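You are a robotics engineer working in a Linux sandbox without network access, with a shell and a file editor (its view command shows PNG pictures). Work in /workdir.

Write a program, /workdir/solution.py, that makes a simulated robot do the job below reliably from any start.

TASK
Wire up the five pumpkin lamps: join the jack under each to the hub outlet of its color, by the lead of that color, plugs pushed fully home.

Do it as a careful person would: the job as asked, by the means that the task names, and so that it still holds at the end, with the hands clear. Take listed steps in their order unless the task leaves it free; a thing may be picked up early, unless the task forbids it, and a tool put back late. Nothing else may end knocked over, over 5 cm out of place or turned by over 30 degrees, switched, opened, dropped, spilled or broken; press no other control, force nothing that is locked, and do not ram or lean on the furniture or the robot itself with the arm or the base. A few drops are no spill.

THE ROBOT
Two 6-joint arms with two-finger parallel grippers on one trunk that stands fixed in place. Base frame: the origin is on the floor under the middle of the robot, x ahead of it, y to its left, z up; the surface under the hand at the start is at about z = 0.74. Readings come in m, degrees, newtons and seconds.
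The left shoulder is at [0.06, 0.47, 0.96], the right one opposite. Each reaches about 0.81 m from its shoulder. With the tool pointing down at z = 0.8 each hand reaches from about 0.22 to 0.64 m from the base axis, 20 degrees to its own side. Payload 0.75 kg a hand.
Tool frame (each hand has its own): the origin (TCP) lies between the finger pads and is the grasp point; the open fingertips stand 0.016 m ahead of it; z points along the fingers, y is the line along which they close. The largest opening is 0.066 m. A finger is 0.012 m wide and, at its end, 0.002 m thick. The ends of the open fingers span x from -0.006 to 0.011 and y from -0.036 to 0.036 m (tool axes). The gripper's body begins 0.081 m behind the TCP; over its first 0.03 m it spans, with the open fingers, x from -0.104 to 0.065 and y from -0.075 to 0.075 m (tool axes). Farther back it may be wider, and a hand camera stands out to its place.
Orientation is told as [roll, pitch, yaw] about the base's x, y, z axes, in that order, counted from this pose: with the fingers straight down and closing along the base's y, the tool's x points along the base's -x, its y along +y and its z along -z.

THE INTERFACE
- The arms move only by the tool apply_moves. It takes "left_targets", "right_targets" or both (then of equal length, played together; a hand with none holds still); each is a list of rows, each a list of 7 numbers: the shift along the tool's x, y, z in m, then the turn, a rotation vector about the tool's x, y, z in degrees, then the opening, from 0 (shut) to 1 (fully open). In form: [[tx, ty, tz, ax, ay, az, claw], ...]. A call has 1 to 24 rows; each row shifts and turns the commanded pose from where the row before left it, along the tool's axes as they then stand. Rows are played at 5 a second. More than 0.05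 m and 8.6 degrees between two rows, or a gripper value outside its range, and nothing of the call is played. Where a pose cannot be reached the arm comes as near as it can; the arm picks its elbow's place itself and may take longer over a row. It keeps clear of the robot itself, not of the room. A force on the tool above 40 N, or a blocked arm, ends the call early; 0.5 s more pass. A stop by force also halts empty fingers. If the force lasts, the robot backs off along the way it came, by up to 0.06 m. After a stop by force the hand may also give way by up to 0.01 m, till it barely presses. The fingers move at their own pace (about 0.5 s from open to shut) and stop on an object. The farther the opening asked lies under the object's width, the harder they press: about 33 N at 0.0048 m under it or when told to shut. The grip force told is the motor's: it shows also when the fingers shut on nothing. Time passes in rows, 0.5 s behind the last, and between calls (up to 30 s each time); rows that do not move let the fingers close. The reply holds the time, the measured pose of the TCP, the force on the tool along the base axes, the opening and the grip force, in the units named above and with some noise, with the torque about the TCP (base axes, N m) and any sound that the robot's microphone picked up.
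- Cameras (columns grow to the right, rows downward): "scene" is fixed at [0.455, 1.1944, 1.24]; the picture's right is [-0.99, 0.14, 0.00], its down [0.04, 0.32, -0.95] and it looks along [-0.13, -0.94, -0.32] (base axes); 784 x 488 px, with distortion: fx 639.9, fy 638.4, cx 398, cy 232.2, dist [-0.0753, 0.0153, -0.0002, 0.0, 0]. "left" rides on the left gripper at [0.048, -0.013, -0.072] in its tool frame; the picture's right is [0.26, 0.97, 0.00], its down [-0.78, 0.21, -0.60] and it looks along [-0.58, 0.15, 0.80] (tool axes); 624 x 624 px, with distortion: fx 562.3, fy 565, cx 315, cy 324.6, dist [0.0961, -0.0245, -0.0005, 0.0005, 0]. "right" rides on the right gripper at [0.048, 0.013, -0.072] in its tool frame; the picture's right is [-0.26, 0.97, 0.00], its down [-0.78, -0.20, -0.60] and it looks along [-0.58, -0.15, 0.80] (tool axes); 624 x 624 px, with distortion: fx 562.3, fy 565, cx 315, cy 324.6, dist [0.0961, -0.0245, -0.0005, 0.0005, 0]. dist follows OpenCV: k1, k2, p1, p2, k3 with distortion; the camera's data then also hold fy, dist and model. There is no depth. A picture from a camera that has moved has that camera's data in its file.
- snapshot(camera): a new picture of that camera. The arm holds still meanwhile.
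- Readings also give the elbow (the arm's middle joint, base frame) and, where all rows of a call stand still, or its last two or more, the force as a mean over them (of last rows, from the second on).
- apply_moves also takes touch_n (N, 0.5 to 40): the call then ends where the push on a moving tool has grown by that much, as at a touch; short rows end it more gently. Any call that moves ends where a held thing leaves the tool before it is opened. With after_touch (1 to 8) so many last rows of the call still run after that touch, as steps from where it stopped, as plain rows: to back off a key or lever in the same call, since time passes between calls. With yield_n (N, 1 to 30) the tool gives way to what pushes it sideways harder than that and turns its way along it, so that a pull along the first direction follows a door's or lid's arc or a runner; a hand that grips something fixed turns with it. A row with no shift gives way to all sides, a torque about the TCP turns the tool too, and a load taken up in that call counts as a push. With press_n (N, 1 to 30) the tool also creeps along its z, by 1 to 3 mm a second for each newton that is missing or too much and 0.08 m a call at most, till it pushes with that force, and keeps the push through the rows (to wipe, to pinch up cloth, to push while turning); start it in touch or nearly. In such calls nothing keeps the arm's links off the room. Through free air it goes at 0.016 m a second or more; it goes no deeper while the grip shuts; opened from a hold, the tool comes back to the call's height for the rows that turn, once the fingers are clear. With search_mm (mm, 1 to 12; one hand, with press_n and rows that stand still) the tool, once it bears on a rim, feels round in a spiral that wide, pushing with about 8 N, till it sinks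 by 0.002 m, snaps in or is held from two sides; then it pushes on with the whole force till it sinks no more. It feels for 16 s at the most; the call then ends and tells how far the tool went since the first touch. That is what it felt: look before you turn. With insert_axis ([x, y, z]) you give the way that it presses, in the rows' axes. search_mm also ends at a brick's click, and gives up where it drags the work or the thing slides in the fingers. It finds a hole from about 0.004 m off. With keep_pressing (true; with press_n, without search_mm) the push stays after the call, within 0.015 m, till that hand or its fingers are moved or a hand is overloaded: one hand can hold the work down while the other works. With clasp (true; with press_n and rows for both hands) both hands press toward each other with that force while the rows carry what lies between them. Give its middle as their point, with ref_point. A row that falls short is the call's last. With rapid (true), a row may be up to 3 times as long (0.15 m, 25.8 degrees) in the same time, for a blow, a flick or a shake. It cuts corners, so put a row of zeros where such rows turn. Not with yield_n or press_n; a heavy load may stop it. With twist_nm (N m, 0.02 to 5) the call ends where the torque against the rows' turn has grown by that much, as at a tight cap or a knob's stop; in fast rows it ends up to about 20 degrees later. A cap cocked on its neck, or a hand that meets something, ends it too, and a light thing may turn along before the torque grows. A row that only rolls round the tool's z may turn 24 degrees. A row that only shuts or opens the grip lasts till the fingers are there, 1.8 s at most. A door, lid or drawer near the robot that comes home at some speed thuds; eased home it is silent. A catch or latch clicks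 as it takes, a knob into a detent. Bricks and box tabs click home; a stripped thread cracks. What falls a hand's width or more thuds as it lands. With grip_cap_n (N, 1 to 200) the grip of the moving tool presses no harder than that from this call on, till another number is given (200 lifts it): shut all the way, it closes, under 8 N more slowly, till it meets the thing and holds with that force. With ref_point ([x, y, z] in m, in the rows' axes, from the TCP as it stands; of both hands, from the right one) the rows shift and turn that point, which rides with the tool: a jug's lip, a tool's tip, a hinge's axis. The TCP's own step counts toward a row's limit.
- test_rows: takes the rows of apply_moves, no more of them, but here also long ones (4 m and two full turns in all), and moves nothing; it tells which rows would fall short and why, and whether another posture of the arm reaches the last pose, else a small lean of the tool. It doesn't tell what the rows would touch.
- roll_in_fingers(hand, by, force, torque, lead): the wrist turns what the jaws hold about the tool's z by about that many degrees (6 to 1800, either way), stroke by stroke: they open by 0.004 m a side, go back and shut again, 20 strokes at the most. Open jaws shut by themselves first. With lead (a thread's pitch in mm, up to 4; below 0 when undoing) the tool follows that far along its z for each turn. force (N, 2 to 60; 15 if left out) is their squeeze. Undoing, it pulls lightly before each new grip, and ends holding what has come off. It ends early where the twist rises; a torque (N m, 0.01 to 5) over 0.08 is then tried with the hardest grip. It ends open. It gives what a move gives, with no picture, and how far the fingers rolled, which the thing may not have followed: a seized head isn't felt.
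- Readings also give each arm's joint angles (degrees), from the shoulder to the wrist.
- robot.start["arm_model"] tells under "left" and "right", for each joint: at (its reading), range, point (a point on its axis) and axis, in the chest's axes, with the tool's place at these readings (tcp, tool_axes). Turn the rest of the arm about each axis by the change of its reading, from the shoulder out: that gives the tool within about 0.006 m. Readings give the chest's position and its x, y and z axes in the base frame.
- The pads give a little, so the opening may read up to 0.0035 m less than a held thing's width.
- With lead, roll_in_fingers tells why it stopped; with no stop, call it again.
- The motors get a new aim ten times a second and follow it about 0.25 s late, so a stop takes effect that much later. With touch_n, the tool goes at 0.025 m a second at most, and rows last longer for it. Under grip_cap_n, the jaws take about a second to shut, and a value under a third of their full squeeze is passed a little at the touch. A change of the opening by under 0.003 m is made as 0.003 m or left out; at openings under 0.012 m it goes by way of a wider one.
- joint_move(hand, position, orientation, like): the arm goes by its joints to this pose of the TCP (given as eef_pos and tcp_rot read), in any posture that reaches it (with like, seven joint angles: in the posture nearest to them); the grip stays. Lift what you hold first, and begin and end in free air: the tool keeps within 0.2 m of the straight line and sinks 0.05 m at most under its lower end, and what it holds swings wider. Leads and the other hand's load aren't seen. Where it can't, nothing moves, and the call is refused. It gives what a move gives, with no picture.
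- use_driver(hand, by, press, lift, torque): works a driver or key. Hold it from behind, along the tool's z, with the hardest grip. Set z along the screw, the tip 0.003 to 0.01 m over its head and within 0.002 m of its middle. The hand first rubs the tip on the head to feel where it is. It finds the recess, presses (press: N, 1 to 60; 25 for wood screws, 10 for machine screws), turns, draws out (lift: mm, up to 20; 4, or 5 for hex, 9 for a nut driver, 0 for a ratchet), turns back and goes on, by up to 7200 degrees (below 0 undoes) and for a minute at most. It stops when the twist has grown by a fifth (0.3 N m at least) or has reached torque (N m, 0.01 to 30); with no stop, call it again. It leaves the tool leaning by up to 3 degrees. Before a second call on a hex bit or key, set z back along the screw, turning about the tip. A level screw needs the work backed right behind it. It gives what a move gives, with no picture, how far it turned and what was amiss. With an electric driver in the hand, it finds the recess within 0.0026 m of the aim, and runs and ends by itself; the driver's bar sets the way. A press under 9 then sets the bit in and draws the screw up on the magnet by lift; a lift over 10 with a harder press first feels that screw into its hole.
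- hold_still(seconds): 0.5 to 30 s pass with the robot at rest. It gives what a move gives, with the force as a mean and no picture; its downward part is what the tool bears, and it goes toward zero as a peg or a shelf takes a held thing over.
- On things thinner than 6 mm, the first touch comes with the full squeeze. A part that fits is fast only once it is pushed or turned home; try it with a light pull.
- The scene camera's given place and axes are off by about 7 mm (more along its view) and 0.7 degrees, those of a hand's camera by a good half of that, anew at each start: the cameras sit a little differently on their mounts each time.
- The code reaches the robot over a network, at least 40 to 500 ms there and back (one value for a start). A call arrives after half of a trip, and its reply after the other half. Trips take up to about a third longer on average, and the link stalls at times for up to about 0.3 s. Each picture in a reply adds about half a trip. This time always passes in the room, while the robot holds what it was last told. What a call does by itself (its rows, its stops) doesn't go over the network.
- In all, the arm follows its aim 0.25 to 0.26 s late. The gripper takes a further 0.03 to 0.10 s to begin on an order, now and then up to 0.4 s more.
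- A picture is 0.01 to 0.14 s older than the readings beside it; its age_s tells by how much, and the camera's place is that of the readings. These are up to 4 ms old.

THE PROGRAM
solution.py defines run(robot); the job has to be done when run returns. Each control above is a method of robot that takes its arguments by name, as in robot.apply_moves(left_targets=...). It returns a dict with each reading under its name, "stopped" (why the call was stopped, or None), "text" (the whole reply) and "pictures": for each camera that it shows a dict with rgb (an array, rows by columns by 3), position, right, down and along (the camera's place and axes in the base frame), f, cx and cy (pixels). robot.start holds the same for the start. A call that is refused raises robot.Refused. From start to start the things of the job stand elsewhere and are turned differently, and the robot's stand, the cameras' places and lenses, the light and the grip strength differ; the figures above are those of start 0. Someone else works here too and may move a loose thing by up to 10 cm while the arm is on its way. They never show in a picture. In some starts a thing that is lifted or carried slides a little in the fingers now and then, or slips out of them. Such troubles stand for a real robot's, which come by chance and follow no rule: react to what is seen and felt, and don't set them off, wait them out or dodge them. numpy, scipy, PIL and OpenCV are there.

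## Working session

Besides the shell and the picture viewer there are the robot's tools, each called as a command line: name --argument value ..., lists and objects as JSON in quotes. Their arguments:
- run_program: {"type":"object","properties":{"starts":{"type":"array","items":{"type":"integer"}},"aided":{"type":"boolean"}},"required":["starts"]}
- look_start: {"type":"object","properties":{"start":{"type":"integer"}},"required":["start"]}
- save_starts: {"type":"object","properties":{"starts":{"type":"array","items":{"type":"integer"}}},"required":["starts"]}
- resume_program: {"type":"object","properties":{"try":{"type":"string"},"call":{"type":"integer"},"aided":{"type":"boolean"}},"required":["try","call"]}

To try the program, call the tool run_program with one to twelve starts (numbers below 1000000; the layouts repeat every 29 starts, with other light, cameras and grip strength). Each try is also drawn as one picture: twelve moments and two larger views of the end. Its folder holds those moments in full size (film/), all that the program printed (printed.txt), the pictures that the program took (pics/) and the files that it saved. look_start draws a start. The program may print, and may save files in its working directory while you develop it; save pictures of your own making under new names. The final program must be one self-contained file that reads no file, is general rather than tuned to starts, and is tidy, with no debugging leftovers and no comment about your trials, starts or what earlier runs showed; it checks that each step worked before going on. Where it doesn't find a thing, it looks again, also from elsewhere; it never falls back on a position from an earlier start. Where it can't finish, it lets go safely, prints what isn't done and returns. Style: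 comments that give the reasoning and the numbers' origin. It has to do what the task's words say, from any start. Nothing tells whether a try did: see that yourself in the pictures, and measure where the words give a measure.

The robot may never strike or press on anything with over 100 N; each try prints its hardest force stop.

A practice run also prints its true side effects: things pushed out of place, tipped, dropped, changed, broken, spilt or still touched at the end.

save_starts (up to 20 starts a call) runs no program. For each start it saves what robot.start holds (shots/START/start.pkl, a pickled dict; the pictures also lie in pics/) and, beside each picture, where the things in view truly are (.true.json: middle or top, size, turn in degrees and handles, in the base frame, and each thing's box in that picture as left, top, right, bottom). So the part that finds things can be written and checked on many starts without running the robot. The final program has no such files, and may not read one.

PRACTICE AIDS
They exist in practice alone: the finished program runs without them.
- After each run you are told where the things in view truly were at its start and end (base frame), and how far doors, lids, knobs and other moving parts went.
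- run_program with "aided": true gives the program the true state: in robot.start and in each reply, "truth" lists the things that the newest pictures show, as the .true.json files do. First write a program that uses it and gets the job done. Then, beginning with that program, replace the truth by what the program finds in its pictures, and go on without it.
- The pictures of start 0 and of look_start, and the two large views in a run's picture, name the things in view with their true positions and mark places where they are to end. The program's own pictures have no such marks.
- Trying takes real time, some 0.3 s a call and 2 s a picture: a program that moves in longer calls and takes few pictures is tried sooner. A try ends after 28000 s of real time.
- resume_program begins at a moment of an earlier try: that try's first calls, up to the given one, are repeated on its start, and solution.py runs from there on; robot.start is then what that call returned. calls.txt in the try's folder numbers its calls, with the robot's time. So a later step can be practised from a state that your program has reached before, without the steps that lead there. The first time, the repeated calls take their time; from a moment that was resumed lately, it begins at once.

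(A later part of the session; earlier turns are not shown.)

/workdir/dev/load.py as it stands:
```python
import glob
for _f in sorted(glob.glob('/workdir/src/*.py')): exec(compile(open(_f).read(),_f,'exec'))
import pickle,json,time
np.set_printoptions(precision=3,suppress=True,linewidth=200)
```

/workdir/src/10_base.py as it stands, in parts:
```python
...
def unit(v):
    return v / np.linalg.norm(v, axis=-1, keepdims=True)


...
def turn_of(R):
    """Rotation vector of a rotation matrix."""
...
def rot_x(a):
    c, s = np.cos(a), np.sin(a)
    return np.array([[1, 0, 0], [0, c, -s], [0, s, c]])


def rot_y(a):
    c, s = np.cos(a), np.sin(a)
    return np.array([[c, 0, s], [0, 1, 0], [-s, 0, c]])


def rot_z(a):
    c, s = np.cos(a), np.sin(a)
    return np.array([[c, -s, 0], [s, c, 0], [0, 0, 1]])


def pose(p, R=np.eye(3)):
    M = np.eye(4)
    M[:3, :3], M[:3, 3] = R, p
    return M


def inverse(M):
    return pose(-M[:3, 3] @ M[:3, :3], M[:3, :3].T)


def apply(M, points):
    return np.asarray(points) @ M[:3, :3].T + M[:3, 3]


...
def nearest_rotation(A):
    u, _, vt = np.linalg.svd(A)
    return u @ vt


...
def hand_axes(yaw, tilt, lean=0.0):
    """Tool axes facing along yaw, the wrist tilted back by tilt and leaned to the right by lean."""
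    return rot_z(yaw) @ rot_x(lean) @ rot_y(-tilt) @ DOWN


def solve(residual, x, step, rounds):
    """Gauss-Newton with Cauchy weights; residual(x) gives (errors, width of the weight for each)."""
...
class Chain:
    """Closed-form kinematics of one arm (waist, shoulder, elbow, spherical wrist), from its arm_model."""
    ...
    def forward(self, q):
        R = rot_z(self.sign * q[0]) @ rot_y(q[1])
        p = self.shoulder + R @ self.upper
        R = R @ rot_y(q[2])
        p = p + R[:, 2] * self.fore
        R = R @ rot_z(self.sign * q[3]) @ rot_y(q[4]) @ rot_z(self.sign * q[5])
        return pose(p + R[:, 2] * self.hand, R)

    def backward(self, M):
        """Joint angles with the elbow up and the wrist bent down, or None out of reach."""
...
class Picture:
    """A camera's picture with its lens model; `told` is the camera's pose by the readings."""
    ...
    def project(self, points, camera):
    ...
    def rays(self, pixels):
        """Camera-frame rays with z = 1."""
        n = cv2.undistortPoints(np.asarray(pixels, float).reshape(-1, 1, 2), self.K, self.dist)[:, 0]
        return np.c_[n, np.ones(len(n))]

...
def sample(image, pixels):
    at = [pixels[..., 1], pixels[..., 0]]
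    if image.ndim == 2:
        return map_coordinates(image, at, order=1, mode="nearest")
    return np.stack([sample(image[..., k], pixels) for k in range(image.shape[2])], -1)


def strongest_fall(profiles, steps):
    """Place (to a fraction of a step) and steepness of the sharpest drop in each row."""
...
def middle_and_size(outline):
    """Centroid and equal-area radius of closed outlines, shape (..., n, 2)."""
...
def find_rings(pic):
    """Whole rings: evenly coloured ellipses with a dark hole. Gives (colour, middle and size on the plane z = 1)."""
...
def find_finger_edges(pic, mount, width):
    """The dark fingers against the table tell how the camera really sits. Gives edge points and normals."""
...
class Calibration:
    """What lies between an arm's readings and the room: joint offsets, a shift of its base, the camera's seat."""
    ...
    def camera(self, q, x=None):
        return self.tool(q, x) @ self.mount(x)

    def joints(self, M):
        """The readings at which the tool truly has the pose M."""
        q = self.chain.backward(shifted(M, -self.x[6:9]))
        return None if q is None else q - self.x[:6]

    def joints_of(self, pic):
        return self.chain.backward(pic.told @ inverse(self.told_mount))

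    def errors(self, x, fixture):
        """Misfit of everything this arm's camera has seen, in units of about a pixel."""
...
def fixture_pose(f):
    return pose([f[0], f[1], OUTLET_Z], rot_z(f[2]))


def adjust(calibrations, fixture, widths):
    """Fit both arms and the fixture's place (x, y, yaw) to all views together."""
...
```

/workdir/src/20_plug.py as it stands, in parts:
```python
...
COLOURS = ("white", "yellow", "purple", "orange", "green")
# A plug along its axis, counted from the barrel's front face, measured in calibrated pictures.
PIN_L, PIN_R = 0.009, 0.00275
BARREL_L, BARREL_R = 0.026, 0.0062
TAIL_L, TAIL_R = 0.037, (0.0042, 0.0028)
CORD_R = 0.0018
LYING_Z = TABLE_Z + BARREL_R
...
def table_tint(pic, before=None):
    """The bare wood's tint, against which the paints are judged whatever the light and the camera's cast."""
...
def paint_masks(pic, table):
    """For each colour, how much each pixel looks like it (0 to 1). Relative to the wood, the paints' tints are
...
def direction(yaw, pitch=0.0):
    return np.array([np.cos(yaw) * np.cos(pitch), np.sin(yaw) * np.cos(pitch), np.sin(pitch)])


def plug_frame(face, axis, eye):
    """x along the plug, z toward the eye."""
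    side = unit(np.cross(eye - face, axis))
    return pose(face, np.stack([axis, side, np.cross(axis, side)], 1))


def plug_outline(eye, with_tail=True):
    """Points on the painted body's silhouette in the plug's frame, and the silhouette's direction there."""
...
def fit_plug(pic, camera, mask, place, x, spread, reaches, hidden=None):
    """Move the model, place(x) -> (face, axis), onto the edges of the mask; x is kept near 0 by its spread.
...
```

View /workdir/viz/g.png

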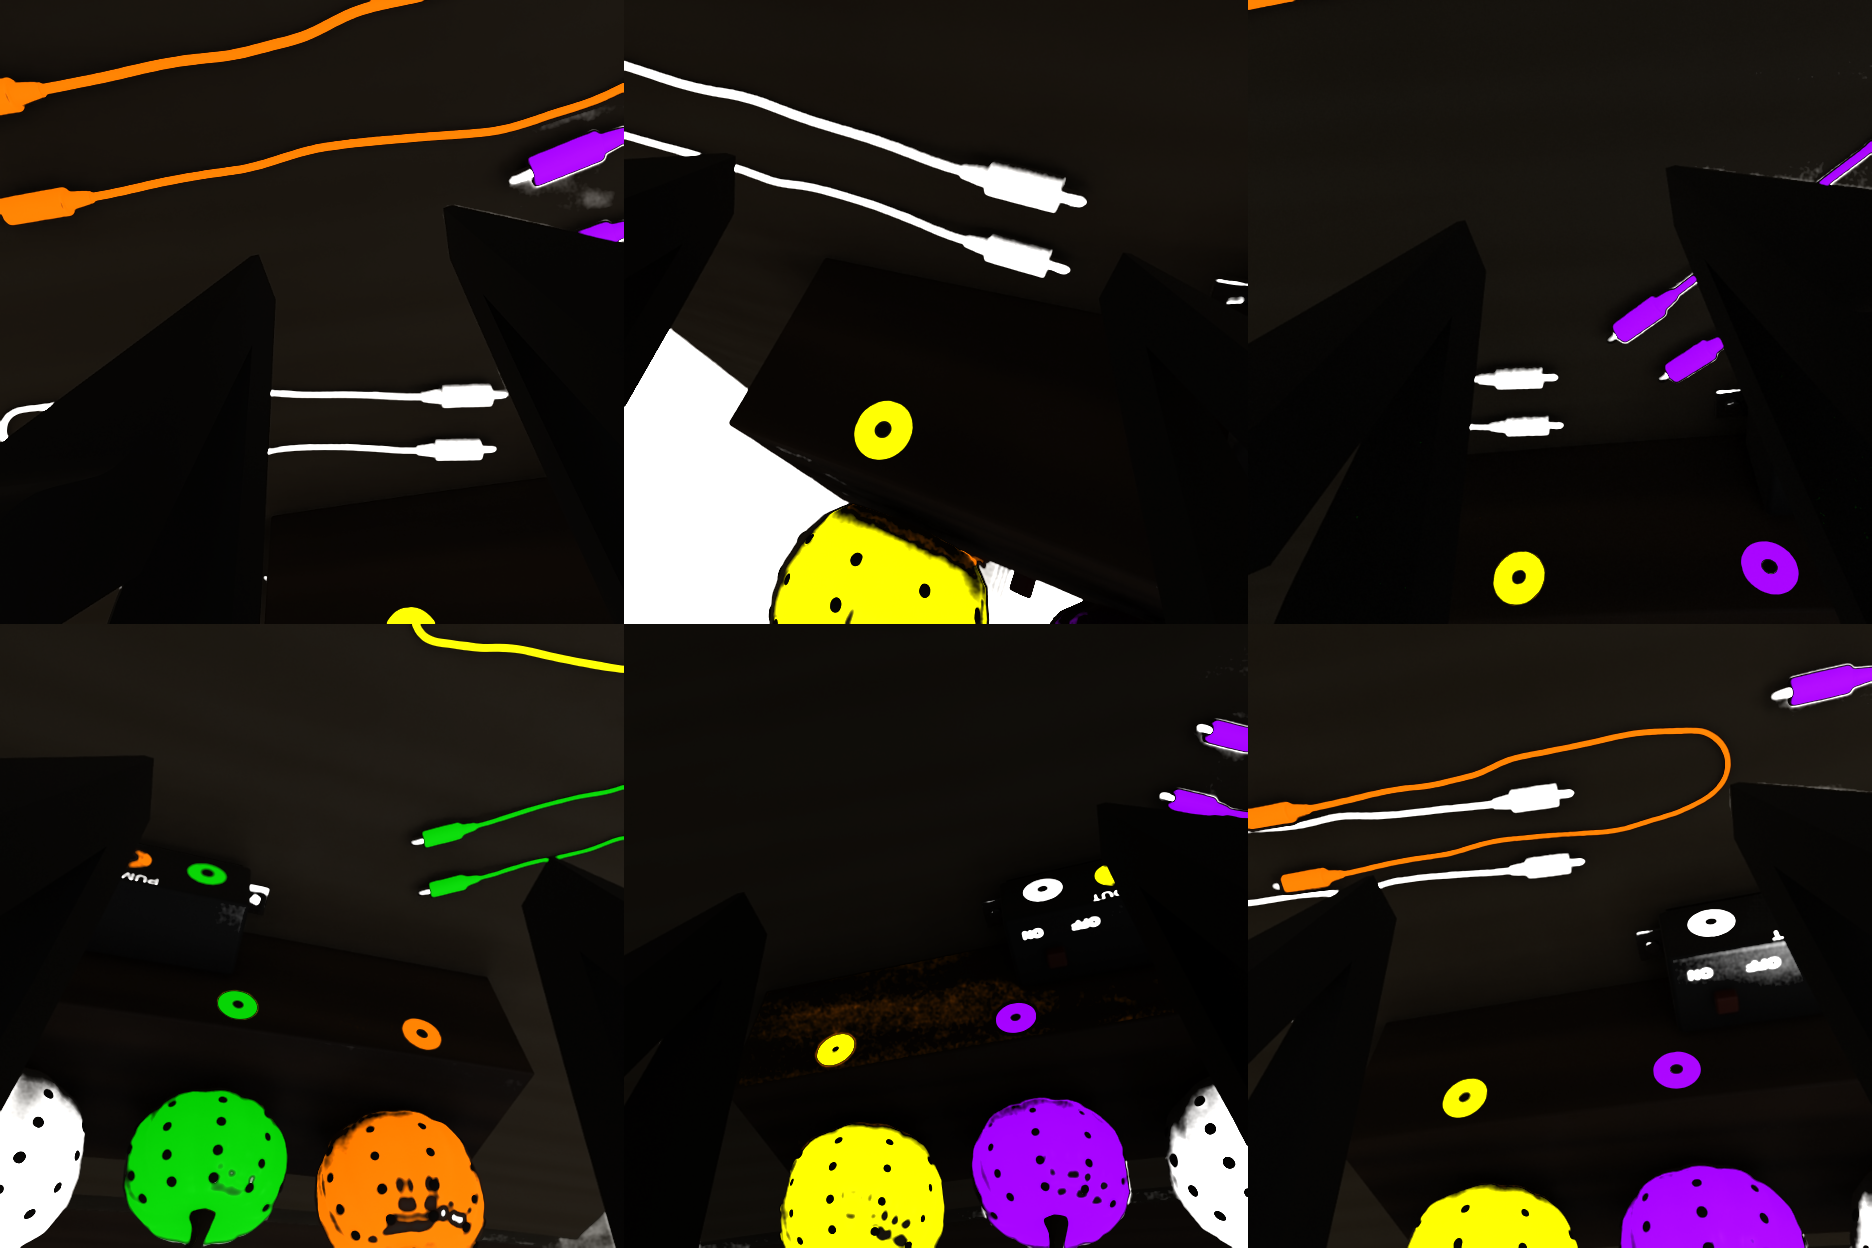

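```bash
cd /workdir; cat >> src/20_plug.py <<'E'


class Plug:
    """A loose plug: the middle of its barrel's front face, and the way its pin points."""

    def __init__(self, colour, face, axis, score=1.0, distance=0.0):
        self.colour, self.face, self.axis, self.score, self.distance = colour, face, axis, score, distance

    @property
    def middle(self):
        return self.face - self.axis * BARREL_L / 2

    @property
    def yaw(self):
        return np.arctan2(self.axis[1], self.axis[0])


def on_plane(pic, camera, pixels, z):
    d = pic.rays(pixels) @ camera[:3, :3].T
    depth = (z - camera[2, 3]) / np.minimum(d[:, 2], -1e-3)
    return camera[:3, 3] + d * depth[:, None], depth


def outline_contrast(pic, camera, mask, face, axis, shifts):
    """Paint just inside less paint just outside of a plug's silhouette, for each shift of the plug."""
    frame = plug_frame(face, axis, camera[:3, 3])
    points, along = plug_outline(apply(inverse(frame), camera[:3, 3]))
    pixels = pic.project(apply(frame, points), camera)
    normals = unit(pic.project(apply(frame, points + 1e-4 * along), camera) - pixels)[:, ::-1] * [-1, 1]
    normals *= 0.0017 * pic.K[0, 0] / np.linalg.norm(face - camera[:3, 3])
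    cord = pic.project(face - axis * (TAIL_L + np.array([[0.001], [0.003], [0.005]])), camera)
    ahead = pic.project(face + axis * (PIN_L + np.array([[0.003], [0.005], [0.007]])), camera)
    moves = (pic.project(face + shifts, camera) - pic.project(face, camera))[:, None]

    def paint(p):
        p = np.clip(p + moves + 0.5, 0, np.array(mask.shape[::-1]) - 1).astype(int)
        return mask[p[..., 1], p[..., 0]].mean(1)

    return paint(pixels - normals) - paint(pixels + normals) + 0.1 * (paint(cord) - paint(ahead))


def find_plugs(pic, camera, masks, may_lie_at, hidden=None, z=LYING_Z):
    """Plugs that lie at about the height z: thick spots of paint, to which the model is then fitted."""
    plugs = []
    for colour, mask in masks.items():
        thick = cv2.distanceTransform(np.pad((mask > 0.5).astype(np.uint8), 1), cv2.DIST_L2, 5)[1:-1, 1:-1]
        v, u = np.nonzero((thick >= cv2.dilate(thick, np.ones((7, 7)))) & (thick > 4))
        if not len(u):
            continue
        spots, depth = on_plane(pic, camera, np.c_[u, v], z)
        ratio = thick[v, u] * depth / (pic.K[0, 0] * BARREL_R)
        tried = []
        for i in np.argsort(-ratio):
            if not 0.6 < ratio[i] < 1.6 or any(np.linalg.norm(spots[i] - p) < 0.012 for p in tried):
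                continue
            if not may_lie_at(spots[i]) or len(tried) > 10:
                continue
            tried.append(spots[i])
            best = (-1,)
            for yaw in rad(np.arange(0, 360, 10)):
                axis, side = direction(yaw), direction(yaw + np.pi / 2)
                shifts = np.array([axis * a + side * b for a in np.arange(0.002, 0.0241, 0.002) for b in (-0.0015, 0, 0.0015)])
                middle = axis * BARREL_L / 2
                contrast = outline_contrast(pic, camera, mask, spots[i] + middle, axis, shifts - middle)
                if contrast.max() > best[0]:
                    best = (contrast.max(), yaw, spots[i] + shifts[contrast.argmax()])
            if best[0] < 0.4:
                continue
            plug = refine_plug(pic, camera, mask, Plug(colour, best[2], direction(best[1])), hidden)
            if plug.score > 0.5:
                plugs.append(plug)
                tried.append(plug.middle)
    plugs.sort(key=lambda p: -p.score)
    return [p for i, p in enumerate(plugs) if all(np.linalg.norm(p.middle - o.middle) > 0.009 for o in plugs[:i])]


def refine_plug(pic, camera, mask, plug, hidden=None, height_spread=0.0003):
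    pitch = np.arcsin(plug.axis[2])

    def place(x):
        axis = direction(plug.yaw + x[3], pitch + x[4])
        return plug.middle + x[:3] + axis * BARREL_L / 2, axis

    distance = np.linalg.norm(plug.middle - camera[:3, 3])
    reach = 0.003 * pic.K[0, 0] / distance
    x, score = fit_plug(pic, camera, mask, place, np.zeros(5), np.array([0.02, 0.02, height_spread, 0.5, 0.03]),
                        [max(reach, 5), max(reach / 2, 4), 3, 3], hidden)
    return Plug(plug.colour, *place(x), score, distance)
E
cat > dev/b4.py <<'E'
exec(open('/workdir/dev/load.py').read())
import collections
for st in(1,2):
    f,V,_=pickle.load(open(f'dev/cal{st}.pkl','rb'));F=fixture_pose(f)
    tr=[x for x in json.load(open(f'shots/{st}/pics/000_scene.true.json'))['things'] if 'plug' in x['name']]
    def lie(p):
        p=apply(inverse(F),p);return 0.1<p[0]+f[0]<0.7 and not(p[0]>0.058) and not(p[0]>0 and abs(p[1])<0.13)
    D=collections.defaultdict(list);t=time.time();ims=[];Z=[]
    for h,M,p in V:
        pic=Picture(p);m=paint_masks(pic,table_tint(pic))
        for g in find_plugs(pic,M,m,lie):
            c=g.face-g.axis*0.014;k=min(range(10),key=lambda i:np.linalg.norm(tr[i]['centre']-c))
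            g2=refine_plug(pic,M,m[g.colour],g,height_spread=0.05)
            D[k].append((g.colour,g.score,g.distance,(c-tr[k]['centre'])*1e3,np.degrees(g.yaw),np.degrees(np.arcsin(g.axis[2])),(np.linalg.norm(g2.middle-M[:3,3])/g.distance-1)*100,g2.score))
    print(time.time()-t,len(V))
    for k in sorted(D):
        print(tr[k]['name'],tr[k]['centre'])
        for d in D[k][:5]:print('   ',d[0],'%.2f %.3f'%d[1:3],d[3].round(1),'%.1f %.1f  depth%% %.1f %.2f'%d[4:])
        print('  n',len(D[k]),'std',np.std([d[3] for d in D[k]],0),'depth',np.median([d[6] for d in D[k]]),np.std([d[6] for d in D[k]]))
E
python3 dev/b4.py
```

```text
11.836269617080688 62
orange lead plug [0.317, -0.327, 0.746]
    orange 0.95 0.271 [ 0.7 -0.8  0.1] -92.1 -0.6  depth% 3.1 0.98
    orange 0.93 0.270 [ 0.6 -0.9  0.2] -92.1 -0.5  depth% 2.8 1.00
    orange 0.93 0.271 [ 0.7 -0.9  0.2] -92.2 -0.3  depth% 2.4 0.93
    orange 0.95 0.270 [ 0.8 -0.9  0.1] -92.0 -0.4  depth% 2.9 1.00
    orange 0.95 0.270 [ 0.5 -1.1  0.1] -92.2 -0.4  depth% 3.1 1.00
  n 6 std [0.09  0.129 0.008] depth 3.0053857264303208 0.25667472871048036
green lead plug [0.442, 0.217, 0.746]
    green 0.78 0.309 [ 4.5 -2.3  0.1] -108.9 0.6  depth% 1.5 0.85
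    green 0.87 0.280 [ 4.5 -2.4  0.1] -108.9 0.8  depth% 1.3 0.87
    green 0.83 0.286 [ 4.4 -2.3  0.1] -108.7 0.3  depth% 2.8 0.83
    green 0.80 0.301 [ 5.2 -0.8  0.2] -108.8 0.1  depth% 4.8 0.88
    green 0.76 0.301 [ 5.2 -0.8  0.2] -108.7 0.0  depth% 4.6 0.84
  n 14 std [0.436 1.08  0.019] depth 2.7731343255940955 1.5080996959312045
green lead plug [0.482, 0.204, 0.746]
    green 0.78 0.435 [ 3.7 -2.8  0.2] -108.5 0.2  depth% 0.2 0.76
    green 0.62 0.437 [ 35.1 -27.4   0.2] 63.3 1.1  depth% -9.2 0.96
    green 0.73 0.330 [ 4.5 -2.   0.2] -109.2 0.7  depth% 1.5 0.69
    green 0.81 0.466 [ 4.2 -2.3  0.2] -108.3 0.4  depth% 0.7 0.81
    green 0.87 0.298 [ 4.2 -2.5  0.1] -109.0 0.9  depth% 1.1 0.88
  n 24 std [8.309 8.375 0.026] depth 1.4562349350614956 3.754298645607061
white lead plug [0.466, -0.159, 0.746]
    white 0.74 0.320 [ 1.4 -3.9  0.2] 79.1 -0.1  depth% 2.3 0.78
    white 0.68 0.320 [ 1.4 -3.9  0.2] 78.8 -0.1  depth% 3.6 0.78
    white 0.72 0.319 [ 1.6 -3.8  0.2] 79.0 -0.1  depth% 3.6 0.74
    white 0.90 0.304 [ 1.7 -3.7  0.1] 79.1 0.2  depth% 2.9 0.94
    white 0.84 0.321 [ 1.7 -3.8  0.2] 79.2 -0.5  depth% 4.7 0.92
  n 23 std [0.267 0.214 0.013] depth 2.621649122597436 1.2768198488506772
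white lead plug [0.507, -0.166, 0.746]
    white 0.66 0.350 [ 1.9 -4.7  0.2] 78.5 -0.2  depth% 5.3 0.64
    white 0.72 0.350 [ 1.9 -4.7  0.2] 79.3 -0.1  depth% 4.1 0.78
    white 0.66 0.350 [ 2.2 -4.7  0.2] 79.3 -0.0  depth% 4.0 0.78
    white 0.62 0.350 [ 2.2 -4.6  0.2] 79.1 -0.1  depth% 4.2 0.70
    white 0.74 0.332 [ 2.2 -4.6  0.2] 79.3 0.1  depth% 3.6 0.82
  n 27 std [ 3.164 12.589  0.02 ] depth 4.208147304177601 3.755086446479364
purple lead plug [0.345, -0.111, 0.746]
    purple 0.83 0.261 [ 1.5 -0.8  0.2] -79.1 -0.4  depth% 3.5 0.86
    purple 0.83 0.261 [ 1.4 -0.9  0.2] -79.6 -0.5  depth% 3.5 0.88
    purple 0.83 0.261 [ 1.5 -0.8  0.2] -79.9 -0.3  depth% 3.2 0.90
    purple 0.80 0.261 [ 1.5 -0.9  0.2] -79.5 -0.5  depth% 3.4 0.88
    purple 0.83 0.260 [ 1.2 -0.9  0.2] -79.5 -0.4  depth% 3.5 0.86
  n 12 std [0.281 0.804 0.03 ] depth 3.374490850439904 0.6865728525198009
purple lead plug [0.386, -0.103, 0.746]
    purple 0.95 0.281 [ 1.4 -1.4  0.2] -78.7 -0.4  depth% 3.3 0.93
    purple 0.87 0.281 [ 1.4 -1.4  0.2] -78.5 -0.4  depth% 3.3 0.93
    purple 0.82 0.269 [ 2.1 -2.   0.2] -78.8 -0.5  depth% 3.1 0.85
    purple 0.84 0.334 [ 2.3 -2.8  0.1] -79.2 0.8  depth% 1.4 0.86
    purple 0.80 0.226 [ 1.9 -2.6  0.2] -79.0 -0.0  depth% -0.8 0.80
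  n 19 std [0.246 0.891 0.033] depth 2.9644699818877074 1.2340380254361933
yellow lead plug [0.377, 0.405, 0.746]
    yellow 0.88 0.431 [ 4.9 -3.3  0.2] 86.5 -0.6  depth% 4.8 0.98
  n 1 std [0. 0. 0.] depth 4.805645867786734 0.0
yellow lead plug [0.419, 0.403, 0.746]
    yellow 0.90 0.438 [ 4.9 -3.6  0.2] 86.6 -0.5  depth% 5.7 0.92
  n 1 std [0. 0. 0.] depth 5.736488348778335 0.0
9.032261371612549 62
green lead plug [0.437, 0.247, 0.746]
    green 0.66 0.314 [-5.   1.2  0.1] -61.4 0.3  depth% 4.5 0.80
    green 0.83 0.284 [-4.9  2.   0.1] -60.7 0.4  depth% 2.9 0.88
    green 0.68 0.290 [-5.3  1.8  0.1] -61.8 0.4  depth% 4.8 0.78
    green 0.92 0.291 [-3.6  0.8  0.1] -60.9 0.4  depth% 2.7 1.00
    green 0.92 0.290 [-3.7  1.   0.1] -60.6 0.4  depth% 3.0 0.98
  n 12 std [0.61  0.578 0.023] depth 3.015200905287796 0.8343558553510318
green lead plug [0.473, 0.267, 0.746]
    green 0.64 0.465 [-0.1 -3.2  0.2] 116.2 -0.1  depth% 1.4 0.62
    green 0.82 0.352 [-3.9  2.   0.1] -60.7 0.4  depth% 3.0 0.81
    green 0.76 0.315 [-4.1  2.4  0.2] -60.6 0.1  depth% 3.0 0.82
    green 0.83 0.325 [-4.5  2.4  0.2] -61.8 0.4  depth% 3.7 0.77
    green 0.94 0.319 [-3.2  1.3  0.2] -61.0 0.4  depth% 2.6 1.00
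  n 14 std [1.273 2.002 0.014] depth 2.9472993723907326 1.2246105898522945
white lead plug [0.478, -0.252, 0.746]
    white 0.62 0.323 [-0.4 -0.7  0.2] 84.8 -0.0  depth% 8.7 0.68
    white 0.62 0.324 [-0.5 -0.7  0.2] 84.6 -0.1  depth% 3.8 0.70
    white 0.70 0.323 [-0.5 -0.2  0.2] 85.1 0.1  depth% 3.1 0.68
    white 0.86 0.317 [-0.9 -0.2  0.2] 85.8 0.4  depth% 0.9 0.88
    white 0.88 0.288 [-1.2 -0.   0.2] 85.8 0.2  depth% 2.6 0.96
  n 15 std [0.376 0.779 0.012] depth 3.7760052856271153 6.38016889997935
white lead plug [0.52, -0.256, 0.746]
    white 0.58 0.356 [0.1 0.2 0.2] 85.0 -0.1  depth% 5.6 0.66
    white 0.62 0.355 [-0.1  0.3  0.2] 85.8 0.0  depth% 2.7 0.72
    white 0.66 0.355 [0.  0.3 0.2] 85.2 -0.2  depth% 7.3 0.72
    white 0.68 0.345 [-0.7  0.3  0.2] 86.9 0.6  depth% 3.4 0.66
    white 0.88 0.305 [-1.1  0.7  0.2] 85.3 0.0  depth% 3.5 0.96
  n 12 std [0.441 1.061 0.017] depth 3.840388049561405 2.1914031106877463
purple lead plug [0.443, -0.182, 0.746]
    purple 0.84 0.292 [-1.   1.4  0.2] -51.5 -0.5  depth% 3.2 0.86
    purple 0.78 0.292 [-1.2  1.5  0.2] -52.0 -0.3  depth% 3.5 0.86
    purple 0.84 0.292 [-1.2  1.5  0.2] -51.8 -0.3  depth% 2.6 0.84
    purple 0.72 0.292 [-1.3  1.5  0.2] -51.8 0.1  depth% 2.0 0.78
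    purple 0.92 0.282 [-1.5  1.4  0.2] -51.5 -0.7  depth% 1.5 0.94
  n 20 std [0.291 0.34  0.021] depth 2.4058798604878917 0.8086141455466329
purple lead plug [0.476, -0.156, 0.746]
    purple 0.96 0.317 [-0.5  1.1  0.2] -51.6 -0.2  depth% 2.0 0.94
    purple 0.96 0.317 [-0.7  1.2  0.2] -51.5 -0.3  depth% 2.0 1.00
    purple 0.84 0.317 [-0.8  1.2  0.2] -52.1 0.1  depth% 1.1 0.84
    purple 0.88 0.300 [-1.1  1.   0.2] -51.6 -0.3  depth% 2.3 0.92
    purple 0.88 0.310 [-1.5  1.6  0.2] -52.0 -0.1  depth% 3.5 0.98
  n 24 std [9.191 3.711 0.019] depth 1.953457790717783 0.929164688535483
```

```bash
cd /workdir; sed -i 's/BARREL_L, BARREL_R = 0.026, 0.0062/BARREL_L, BARREL_R = 0.0252, 0.006/' src/20_plug.py; cat > dev/b5.py <<'E'
exec(open('/workdir/dev/load.py').read())
import collections
R=collections.defaultdict(list);Z=[]
for st in(1,2):
    f,V,_=pickle.load(open(f'dev/cal{st}.pkl','rb'));F=fixture_pose(f)
    def lie(p):
        p=apply(inverse(F),p);return 0.1<p[0]+f[0]<0.7 and not(p[0]>0.058) and not(p[0]>0 and abs(p[1])<0.13)
    obs=[]
    for h,M,p in V:
        pic=Picture(p);m=paint_masks(pic,table_tint(pic))
        for g in find_plugs(pic,M,m,lie):
            if g.score<0.7:continue
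            obs.append((g.middle,M[:3,3],h))
            if g.distance>0.24:continue
            fr=plug_frame(g.face,g.axis,M[:3,3]);P,A=plug_outline(apply(inverse(fr),M[:3,3]));px=pic.project(apply(fr,P),M)
            N=unit(pic.project(apply(fr,P+1e-4*A),M)-px)[:,::-1]*[-1,1];fine=np.arange(-4,4.1,.5)
            rgb=sample(pic.rgb,px[:,None]+N[:,None]*fine[:,None]);gap=unit(rgb[:,:2].mean(1)-rgb[:,-2:].mean(1)+1e-3)
            o=strongest_fall((rgb*gap[:,None]).sum(-1),fine)[0]*g.distance/562*1e3
            for p_,a,x in zip(P,A,o):
                R[(round(p_[0]*1e3),abs(a[0])>.5)].append(x)
    for o in obs:
        S=[x for x in obs if np.linalg.norm(x[0]-o[0])<0.01]
        if S[0] is not o or len(S)<6:continue
        A=sum(np.eye(3)-np.outer(unit(x[0]-x[1]),unit(x[0]-x[1])) for x in S);b=sum((np.eye(3)-np.outer(unit(x[0]-x[1]),unit(x[0]-x[1])))@x[1] for x in S)
        print(len(S),np.linalg.solve(A,b)*1e3)
for k in sorted(R):print(k,len(R[k]),np.percentile(R[k],[25,50,75]))
E
python3 dev/b5.py
```

```text
6 [ 325.261 -342.865  722.938]
12 [ 346.664 -113.945  746.563]
19 [ 467.593 -161.44   746.486]
14 [ 508.968 -169.176  746.71 ]
16 [ 388.065 -106.88   746.531]
20 [486.166 201.31  746.142]
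13 [446.513 214.362 745.901]
22 [ 476.085 -155.927  746.196]
20 [ 443.049 -181.595  745.748]
8 [ 476.723 -250.749  747.26 ]
6 [ 518.833 -254.159  747.242]
11 [468.456 266.598 747.913]
11 [433.32  246.9   746.558]
(-37, np.False_) 26 [-1.498 -1.083 -0.567]
(-36, np.True_) 26 [-0.388 -0.273 -0.146]
(-34, np.True_) 26 [-0.275 -0.144 -0.047]
(-32, np.True_) 26 [-0.204 -0.097 -0.038]
(-30, np.True_) 26 [-0.284 -0.072 -0.001]
(-28, np.True_) 24 [-0.16   0.003  0.314]
(-26, np.True_) 14 [-0.498 -0.186  0.545]
(-25, np.False_) 16 [0.335 0.544 0.67 ]
(-23, np.True_) 26 [-0.03   0.109  0.165]
(-21, np.True_) 26 [-0.001  0.1    0.206]
(-19, np.True_) 26 [0.031 0.098 0.165]
(-17, np.True_) 26 [0.017 0.093 0.194]
(-15, np.True_) 26 [0.023 0.084 0.225]
(-13, np.True_) 26 [-0.001  0.113  0.319]
(-11, np.True_) 26 [0.012 0.078 0.333]
(-9, np.True_) 26 [-0.014  0.074  0.279]
(-7, np.True_) 26 [-0.021  0.032  0.171]
(-5, np.True_) 26 [-0.018  0.038  0.089]
(-3, np.True_) 26 [-0.065  0.035  0.075]
(-1, np.True_) 26 [-0.037  0.021  0.075]
(0, np.False_) 156 [-0.061 -0.001  0.085]
```

```bash
cd /workdir; sed -i 's/BARREL_L, BARREL_R = 0.0252, 0.006/BARREL_L, BARREL_R = 0.026, 0.006/; s/PIN_L, PIN_R = 0.009/PIN_L, PIN_R = 0.010/; s/TAIL_L, TAIL_R = 0.037, (0.0042, 0.0028)/TAIL_L, TAIL_R = 0.036, (0.0042, 0.0026)/' src/20_plug.py
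cat > src/30_arm.py <<'E'


# ---------------------------------------------------------------- moving an arm

FULL_OPENING = 0.066
# Half the width of each joint's dead band: how far its command must lead before friction lets it move.
DEAD_BAND = rad([0.33, 0.72, 0.5, 0.22, 0.22, 0.3])


class Arm:
    """Moves one arm to true poses. `aim` follows the robot's commanded pose, `lead` where in its dead band each
    joint's command stands."""

    def __init__(self, robot, hand):
        self.robot, self.hand, self.side = robot, hand, SIDE[hand]
        self.cal = Calibration(robot.start, hand)
        self.chain = self.cal.chain
        self.opening = FULL_OPENING
        self.table = None
        self.read(robot.start)
        self.aim, self.lead = self.q.copy(), np.zeros(6)

    def read(self, reply):
        roll, pitch, yaw = rad(reply[self.hand + "_tcp_rot"])
        told = pose(reply[self.hand + "_eef_pos"], rot_z(yaw) @ rot_y(pitch) @ rot_x(roll) @ DOWN)
        self.q = self.chain.backward(told)
        if self.q is None:
            self.q = rad(reply[self.hand + "_joint angles"])[[0, 1, 3, 4, 5, 6]]
        self.width = reply[self.hand + "_width"]
        self.force = np.array(reply.get(self.hand + "_mean force", reply[self.hand + "_contact_force"]))
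        self.reply = reply

    @property
    def tool(self):
        return self.cal.tool(self.q)

    def play(self, aims, **options):
        """Send the joint aims as rows; tells whether all of them ran."""
        poses = [self.chain.forward(q) for q in [self.aim, *aims]]
        steps = [inverse(a) @ b for a, b in zip(poses, poses[1:])]
        rows = [[*map(float, s[:3, 3]), *map(float, np.degrees(turn_of(s[:3, :3]))), self.opening / FULL_OPENING]
                for s in steps]
        for i in range(0, len(rows), 24):
            before = self.q
            self.read(self.robot.apply_moves(**{self.hand + "_targets": rows[i:i + 24]}, **options))
            if self.reply["stopped"] or "press_n" in options:
                self.aim, self.lead = self.q.copy(), np.zeros(6)
                return not self.reply["stopped"]
            aim = aims[min(i + 23, len(aims) - 1)]
            self.lead = np.clip(self.lead + (aim - self.aim) - (self.q - before), -DEAD_BAND, DEAD_BAND)
            self.aim = aim
        return True

    def between(self, qa, qb, step):
        """Joint angles that take the TCP straight from qa to qb. The hand turns as in a joint move, which is
        always the way round that the wrist allows."""
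        a, b = self.chain.forward(qa), self.chain.forward(qb)
        swing = sum(np.linalg.norm(turn_of(self.chain.forward(qa + (qb - qa) * t)[:3, :3].T
                                           @ self.chain.forward(qa + (qb - qa) * (t + 0.25))[:3, :3]))
                    for t in (0, 0.25, 0.5, 0.75))
        n = int(np.ceil(max(np.linalg.norm(b[:3, 3] - a[:3, 3]) / step, swing / rad(7), 1)))
        path = []
        for t in np.arange(1, n + 1) / n:
            q = qa + (qb - qa) * t
            straight = self.chain.backward(pose(a[:3, 3] + (b[:3, 3] - a[:3, 3]) * t, self.chain.forward(q)[:3, :3]))
            path.append(q if straight is None else straight)
        return path

    def go(self, *targets, step=0.035, opening=None, **options):
        """Through true poses. The command leads each joint by its dead band, the way it last has to go."""
        if opening is not None:
            self.opening = opening
        goals = [self.cal.joints(M) for M in targets]
        offset = self.aim - self.q - self.lead
        aims, last, lead = [self.aim], self.q, self.lead
        for goal in goals:
            way = goal - last
            share = np.clip(np.abs(way) / rad(0.12), 0, 1)
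            lead = lead + share * (np.sign(way) * DEAD_BAND - lead)
            aims += self.between(aims[-1], goal + offset + lead, step)
            last = goal
        return self.play(aims[1:], **options)

    def settle(self, target, point, within=0.001, tries=4):
        """Correct until the given point of the tool is where the target pose has it."""
        for _ in range(tries):
            if np.linalg.norm(apply(self.tool, point) - apply(target, point)) < within:
                return True
            self.go(target, step=0.005)
        return False

    def grip(self, opening):
        self.opening = opening
        self.play([self.aim] * 2)

    def look(self):
        """A picture, and the camera's true pose."""
        data = self.robot.snapshot(camera=self.hand)["pictures"][self.hand]
        pic = Picture(data)
        pic.q = self.cal.joints_of(pic)
        self.table = table_tint(pic, self.table)
        return pic, self.cal.camera(pic.q)
E
cat > src/40_survey.py <<'E'


# ---------------------------------------------------------------- finding the fixture

def match_rings(camera, rings):
    """Which slots a picture's rings are, with nothing known but the table's height. A ring's size gives its
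    distance; the two rows' unlike pitches make the match unique once both show. Gives (slots, fixture's origin)."""
    if len(rings) < 4:
        return None
    seen = np.array([m for _, m in rings])
    rays = np.c_[seen[:, :2], np.ones(len(seen))] @ camera[:3, :3].T
    points = camera[:3, 3] + rays * (RING_R * np.sqrt(np.abs(rays[:, 0])) / seen[:, 2])[:, None]
    anchor = points[np.linalg.norm(points - points.mean(0), axis=1).argmin()]
    matches = []
    for slot in SLOTS:
        slots = np.linalg.norm((points - anchor + slot)[:, None] - SLOTS, axis=2).argmin(1)
        a, b = SLOTS[slots] - SLOTS[slots].mean(0), points - points.mean(0)
        if len(set(slots)) < len(slots) or slots.min() > 4 or slots.max() < 5:
            continue
        R = nearest_rotation(b.T @ a + 1e-4 * np.eye(3))
        matches.append((np.sqrt(((b - a @ R.T) ** 2).sum(1).mean()), list(slots), anchor - slot))
    matches.sort(key=lambda m: m[0])
    if matches and matches[0][0] < 0.008 and abs(matches[0][2][2] - OUTLET_Z) < 0.06:
        return matches[0][1:]
    return None


class Station:
    """The two arms, and the hub and riser as they have measured them."""

    def __init__(self, robot):
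        self.arms = [Arm(robot, hand) for hand in HANDS]
        self.place = None
        self.votes = np.zeros((len(SLOTS), len(COLOURS)))

    @property
    def fixture(self):
        return fixture_pose(self.place)

    def park(self, arm, opening=None):
        arm.go(pose([0.30, 0.36 * arm.side, 0.98], hand_axes(0, 0)), opening=opening)

    def note_rings(self, arm, pic):
        """Add a picture's rings to the calibration; tells how many were of use."""
        rings, camera = find_rings(pic), arm.cal.camera(pic.q)
        if len(arm.cal.ring_views) < 3:
            match = match_rings(camera, rings)
            if match is None:
                return 0
            slots = match[0]
            if self.place is None:
                self.place = np.r_[match[1][:2], 0]
        else:
            c = apply(inverse(camera) @ self.fixture, SLOTS[:, None] + RING)
            expected = middle_and_size(c[..., :2] / c[..., 2:])
            miss = [np.linalg.norm((expected - m) * [1, 1, 6], axis=1) / m[2] for _, m in rings]
            rings, slots = [r for r, m in zip(rings, miss) if m.min() < 1], [m.argmin() for m in miss if m.min() < 1]
        if rings:
            for slot, (colour, _) in zip(slots, rings):
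                self.votes[slot, COLOURS.index(colour)] += 1
            arm.cal.ring_views.append((pic.q, slots, np.array([m for _, m in rings])))
            widths = [100, 30, 10, 3] if len(arm.cal.ring_views) < 5 else [10, 2]
            self.place = adjust([a.cal for a in self.arms], self.place, widths)
        return len(rings)

    def viewpoint(self, arm, point, distance, yaw, tilt, lean):
        R = hand_axes(*rad([yaw, tilt, lean]))
        mount = arm.cal.mount()
        return pose(point - R @ (mount[:3, 3] + mount[:3, 2] * distance), R)

    def calibrate(self, arm):
        s = arm.side
        for opening in (0.05, 0.025, 0.04, 0.03):
            if len(arm.cal.finger_views) < 2:
                arm.go(pose([0.28, 0.25 * s, 0.87], hand_axes(0, rad(-10))), opening=opening)
                arm.grip(opening)
                pic, _ = arm.look()
                edges = find_finger_edges(pic, arm.cal.mount(), arm.width)
                if edges is not None:
                    arm.cal.finger_views.append((pic, arm.width, *edges))
        arm.opening = FULL_OPENING
        views = [(0, 0.36, -20, 15, 0), (0.04, 0.33, 0, 20, -12), (-0.05, 0.38, -40, 20, 0), (0.1, 0.3, -45, 10, 10),
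                 (0.02, 0.24, -60, 30, 0), (0.15, 0.27, 30, 25, 0), (0.1, 0.28, 55, 5, -15), (0.03, 0.24, -5, 38, -20),
                 (0.16, 0.24, 10, 0, 12), (0.08, 0.22, -20, 35, 15)]
        for y, distance, yaw, tilt, lean in views:
            middle = np.r_[[0.48, 0] if self.place is None else self.place[:2], OUTLET_Z]
            M = self.viewpoint(arm, middle + [0.025, y * s, 0.02], distance, yaw * s, tilt, lean * s)
            if arm.cal.joints(M) is None:
                print("unreachable", y, distance, yaw)
                continue
            arm.go(M)
            arm.grip(FULL_OPENING)
            print(arm.hand, M[:3, 3], np.degrees(arm.q).round(), self.note_rings(arm, arm.look()[0]))
        self.park(arm)
E
cat > dev/hook.py <<'E'
exec(open('/workdir/dev/load.py').read())
class Spy:
    def __init__(s,robot): s.r=robot;s.start=robot.start;s.Refused=robot.Refused;s.n=0;s.truth=robot.start.get('truth')
    def __getattr__(s,k):
        f=getattr(s.r,k)
        def g(**kw):
            s.n+=1;o=f(**kw);s.truth=o.get('truth',s.truth);return o
        return g
def brief(arm):
    t=arm.reply['text'];return ' | '.join(l for l in t.split('\n') if not l.startswith(('left_','right_','chest','left j','right j')))+' F%s w%.4f g%.1f'%(arm.force,arm.width,arm.reply[arm.hand+'_grasp_force'])
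def dump(S,name):
    pickle.dump(dict(place=S.place,votes=S.votes,arms=[{k:v for k,v in a.__dict__.items() if k not in('robot','cal','chain')}|dict(cal=a.cal.__dict__|dict(chain=a.chain.__dict__,finger_views=[])) for a in S.arms]),open(name,'wb'))
def restore(robot,name):
    d=pickle.load(open(name,'rb'));S=Station.__new__(Station);S.place=d['place'];S.votes=d['votes'];S.arms=[]
    for x in d['arms']:
        a=Arm.__new__(Arm);a.__dict__.update(x);a.robot=robot;c=Calibration.__new__(Calibration);c.__dict__.update(x['cal']);a.cal=c
        ch=Chain.__new__(Chain);ch.__dict__.update(c.chain);c.chain=a.chain=ch;S.arms.append(a)
    return S
E
cat > solution.py <<'E'
exec(open('/workdir/dev/hook.py').read())
def run(robot):
    robot=Spy(robot);S=Station(robot)
    for a in S.arms:S.park(a)
    for a in S.arms:S.calibrate(a)
    print(S.place,S.votes.T)
    for a in S.arms:
        c=a.cal;e=c.errors(c.x,S.fixture)[60*len(c.finger_views):].reshape(-1,3)
        print(np.degrees(c.x[:6]),c.x[6:12]*1e3,np.degrees(c.x[12:]),np.median(np.abs(e),0),np.abs(e).max(0))
    print('calls',robot.n);dump(S,'/workdir/dev/S1.pkl')
E
```

```text
(no output)
```

run_program --starts '[1]'

```text
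start 1: the program crashed; ended at 22 s after 21 calls; force stops 0; side effects: none; picture: runs/006_start1/film.png
truly, at the start (base frame, m): orange lead middle [0.301, -0.183, 0.742]; orange lead plug middle [0.275, -0.325, 0.746], turned 176.0 degrees; orange lead plug middle [0.317, -0.327, 0.746], turned 174.0 degrees; green lead middle [0.506, 0.347, 0.742]; green lead plug middle [0.442, 0.217, 0.746], turned -5.0 degrees; green lead plug middle [0.482, 0.204, 0.746], turned 156.0 degrees; white lead middle [0.461, -0.303, 0.742]; white lead plug middle [0.466, -0.159, 0.746], turned 11.0 degrees; white lead plug middle [0.507, -0.166, 0.746], turned 164.0 degrees; purple lead middle [0.338, 0.033, 0.742]; purple lead plug middle [0.345, -0.111, 0.746], turned -172.0 degrees; purple lead plug middle [0.386, -0.103, 0.746], turned -173.0 degrees; yellow lead middle [0.39, 0.261, 0.742]; yellow lead plug middle [0.377, 0.405, 0.746], turned 173.0 degrees; yellow lead plug middle [0.419, 0.403, 0.746], turned 173.0 degrees; battery hub switch middle [0.523, -0.046, 0.802], slid to 0.012 (shut 0.0, open 0.012)
truly, at the end (base frame, m): orange lead middle [0.301, -0.183, 0.742]; orange lead plug middle [0.275, -0.325, 0.746], turned 176.0 degrees; orange lead plug middle [0.317, -0.327, 0.746], turned 174.0 degrees; green lead middle [0.506, 0.347, 0.742]; green lead plug middle [0.442, 0.217, 0.746], turned -5.0 degrees; green lead plug middle [0.482, 0.204, 0.746], turned 156.0 degrees; white lead middle [0.461, -0.303, 0.742]; white lead plug middle [0.466, -0.159, 0.746], turned 11.0 degrees; purple lead middle [0.338, 0.033, 0.742]; purple lead plug middle [0.345, -0.111, 0.746], turned -172.0 degrees; purple lead plug middle [0.386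, -0.103, 0.746], turned -173.0 degrees; yellow lead middle [0.39, 0.261, 0.742]; yellow lead plug middle [0.377, 0.405, 0.746], turned 173.0 degrees; yellow lead plug middle [0.419, 0.403, 0.746], turned 173.0 degrees; battery hub switch middle [0.523, -0.046, 0.802], slid to 0.012 (shut 0.0, open 0.012)
truly, parts that move: battery hub switch slides from 0 (shut) to 12 (open) mm: 12 at the start, 12 to 12 on the way, 12 at the end
left [0.292 0.033 0.958] [ 67.  22.  82. -12.  67.  50.] 5
left [0.314 0.074 0.929] [ 62.  14. 100. -20.  48.  73.] 6
left [0.295 0.104 0.951] [ 61.   6. 106. -13.  51.  27.] 8
left [0.36  0.202 0.926] [ 46.   7. 109. -15.  56.   7.] 7
Traceback (most recent call last):
  File "solution.py", line 5, in run
    for a in S.arms:S.calibrate(a)
                    ~~~~~~~~~~~^^^
  File "/workdir/src/40_survey.py", line 91, in calibrate
    arm.go(M)
    ~~~~~~^^^
  File "/workdir/src/30_arm.py", line 82, in go
    return self.play(aims[1:], **options)
           ~~~~~~~~~^^^^^^^^^^^^^^^^^^^^^
  File "/workdir/src/30_arm.py", line 45, in play
    self.read(self.robot.apply_moves(**{self.hand + "_targets": rows[i:i + 24]}, **options))
              ~~~~~~~~~~~~~~~~~~~~~~^^^^^^^^^^^^^^^^^^^^^^^^^^^^^^^^^^^^^^^^^^^^^^^^^^^^^^^
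  File "<string>", line 7, in g
Refused: row 1 steps farther than a row can; nothing moved
```

```bash
cd /workdir; python3 - <<'E'
s=open('src/30_arm.py').read()
old=s[s.index('        poses = [self.chain.forward(q) for q in [self.aim, *aims]]'):s.index('        for i in range(0, len(rows), 24):')]
new='''        aims, rows = [self.aim, *aims], []
        while len(rows) < len(aims) - 1:
            a, b = aims[len(rows):len(rows) + 2]
            step = inverse(self.chain.forward(a)) @ self.chain.forward(b)
            row = np.r_[step[:3, 3], np.degrees(turn_of(step[:3, :3])), self.opening / FULL_OPENING]
            if np.linalg.norm(row[:3]) > 0.049 or np.linalg.norm(row[3:6]) > 8.5:  # the limits of a row
                aims.insert(len(rows) + 1, (a + b) / 2)
            else:
                rows.append(row.tolist())
'''
s=s.replace(old,new).replace("aim = aims[min(i + 23, len(aims) - 1)]","aim = aims[min(i + 24, len(rows))]")
open('src/30_arm.py','w').write(s)
E
```

```text
(no output)
```

run_program --starts '[1]'

```text
start 1: the program ran to its end; ended at 84 s after 70 calls; force stops 0; side effects: none; picture: runs/007_start1/film.png
truly, at the start (base frame, m): orange lead middle [0.301, -0.183, 0.742]; orange lead plug middle [0.275, -0.325, 0.746], turned 176.0 degrees; orange lead plug middle [0.317, -0.327, 0.746], turned 174.0 degrees; green lead middle [0.506, 0.347, 0.742]; green lead plug middle [0.442, 0.217, 0.746], turned -5.0 degrees; green lead plug middle [0.482, 0.204, 0.746], turned 156.0 degrees; white lead middle [0.461, -0.303, 0.742]; white lead plug middle [0.466, -0.159, 0.746], turned 11.0 degrees; white lead plug middle [0.507, -0.166, 0.746], turned 164.0 degrees; purple lead middle [0.338, 0.033, 0.742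]; purple lead plug middle [0.345, -0.111, 0.746], turned -172.0 degrees; purple lead plug middle [0.386, -0.103, 0.746], turned -173.0 degrees; yellow lead middle [0.39, 0.261, 0.742]; yellow lead plug middle [0.377, 0.405, 0.746], turned 173.0 degrees; yellow lead plug middle [0.419, 0.403, 0.746], turned 173.0 degrees; battery hub switch middle [0.523, -0.046, 0.802], slid to 0.012 (shut 0.0, open 0.012)
truly, at the end (base frame, m): orange lead middle [0.301, -0.183, 0.742]; orange lead plug middle [0.275, -0.325, 0.746], turned 176.0 degrees; orange lead plug middle [0.317, -0.327, 0.746], turned 174.0 degrees; green lead middle [0.506, 0.347, 0.742]; green lead plug middle [0.442, 0.217, 0.746], turned -5.0 degrees; green lead plug middle [0.482, 0.204, 0.746], turned 156.0 degrees; white lead middle [0.461, -0.303, 0.742]; white lead plug middle [0.466, -0.159, 0.746], turned 11.0 degrees; purple lead middle [0.338, 0.033, 0.742]; purple lead plug middle [0.345, -0.111, 0.746], turned -172.0 degrees; purple lead plug middle [0.386, -0.103, 0.746], turned -173.0 degrees; yellow lead middle [0.39, 0.261, 0.742]; yellow lead plug middle [0.377, 0.405, 0.746], turned 173.0 degrees; yellow lead plug middle [0.419, 0.403, 0.746], turned 173.0 degrees; battery hub switch middle [0.523, -0.046, 0.802], slid to 0.012 (shut 0.0, open 0.012)
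truly, parts that move: battery hub switch slides from 0 (shut) to 12 (open) mm: 12 at the start, 12 to 12 on the way, 12 at the end
left [0.292 0.033 0.958] [ 67.  22.  82. -12.  68.  50.] 5
left [0.314 0.074 0.929] [ 62.  14. 100. -20.  48.  74.] 6
left [0.295 0.104 0.951] [ 60.   6. 106. -12.  51.  27.] 8
left [0.361 0.202 0.926] [ 46.   7. 109. -16.  56.   8.] 7
left [0.418 0.167 0.849] [ 35.  19. 114.  29.  25. -52.] 8
left [0.388 0.082 0.875] [ 59.  36.  77. -31.  71. 100.] 4
left [0.433 0.037 0.936] [ 52.  38.  59. -13.  72. 111.] 3
left [0.364 0.07  0.836] [ 62.  25. 112. -80.  22. 133.] 6
left [0.43  0.133 0.903] [ 45.  41.  59. -11.  91.  57.] 3
left [0.381 0.131 0.823] [ 60.  27. 111. -62.  38.  82.] 4
right [0.3   0.006 0.958] [ 67.  29.  68. -12.  73.  50.] 6
right [0.321 0.02  0.931] [ 67.  31.  74. -17.  58.  78.] 5
right [ 0.304 -0.015  0.953] [ 65.  22.  83. -11.  57.  33.] 8
right [ 0.368 -0.113  0.926] [ 54.  20.  89. -13.  63.  16.] 7
right [ 0.426 -0.074  0.852] [ 45.  29.  96.  17.  28. -27.] 7
right [0.403 0.003 0.878] [ 63.  57.  36. -25.  88.  96.] 4
unreachable 0.1 0.28 55
right [0.377 0.017 0.841] [ 66.  37.  90. -56.  29. 115.] 5
unreachable 0.16 0.24 10
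right [ 0.393 -0.039  0.825] [ 64.  39.  86. -48.  48.  73.] 3
[ 0.493  0.046 -0.005] [[ 9.  0.  0.  0.  0.  0.  0. 14.  0.  0.]
 [ 0. 14.  0.  0.  0.  3.  0.  0.  0.  0.]
 [ 0.  0. 12.  0.  0.  0.  7.  0.  0.  0.]
 [ 0.  0.  0. 14.  0.  0.  0.  0.  0.  5.]
 [ 0.  0.  0.  0. 10.  0.  0.  0. 11.  0.]]
[-0.88  -0.154 -0.106  3.273 -0.739 -0.557] [ 0.443  0.83  -1.191  0.561  2.246  1.744] [-0.395  0.039 -0.066] [0.14  0.207 0.542] [0.908 1.891 2.235]
[-0.589 -0.505  0.237  0.569  0.03  -3.183] [-0.444 -0.829 -3.067  5.283 -7.849 -0.482] [0.171 0.276 0.372] [0.166 0.167 0.3  ] [0.779 1.333 1.089]
calls 70
```

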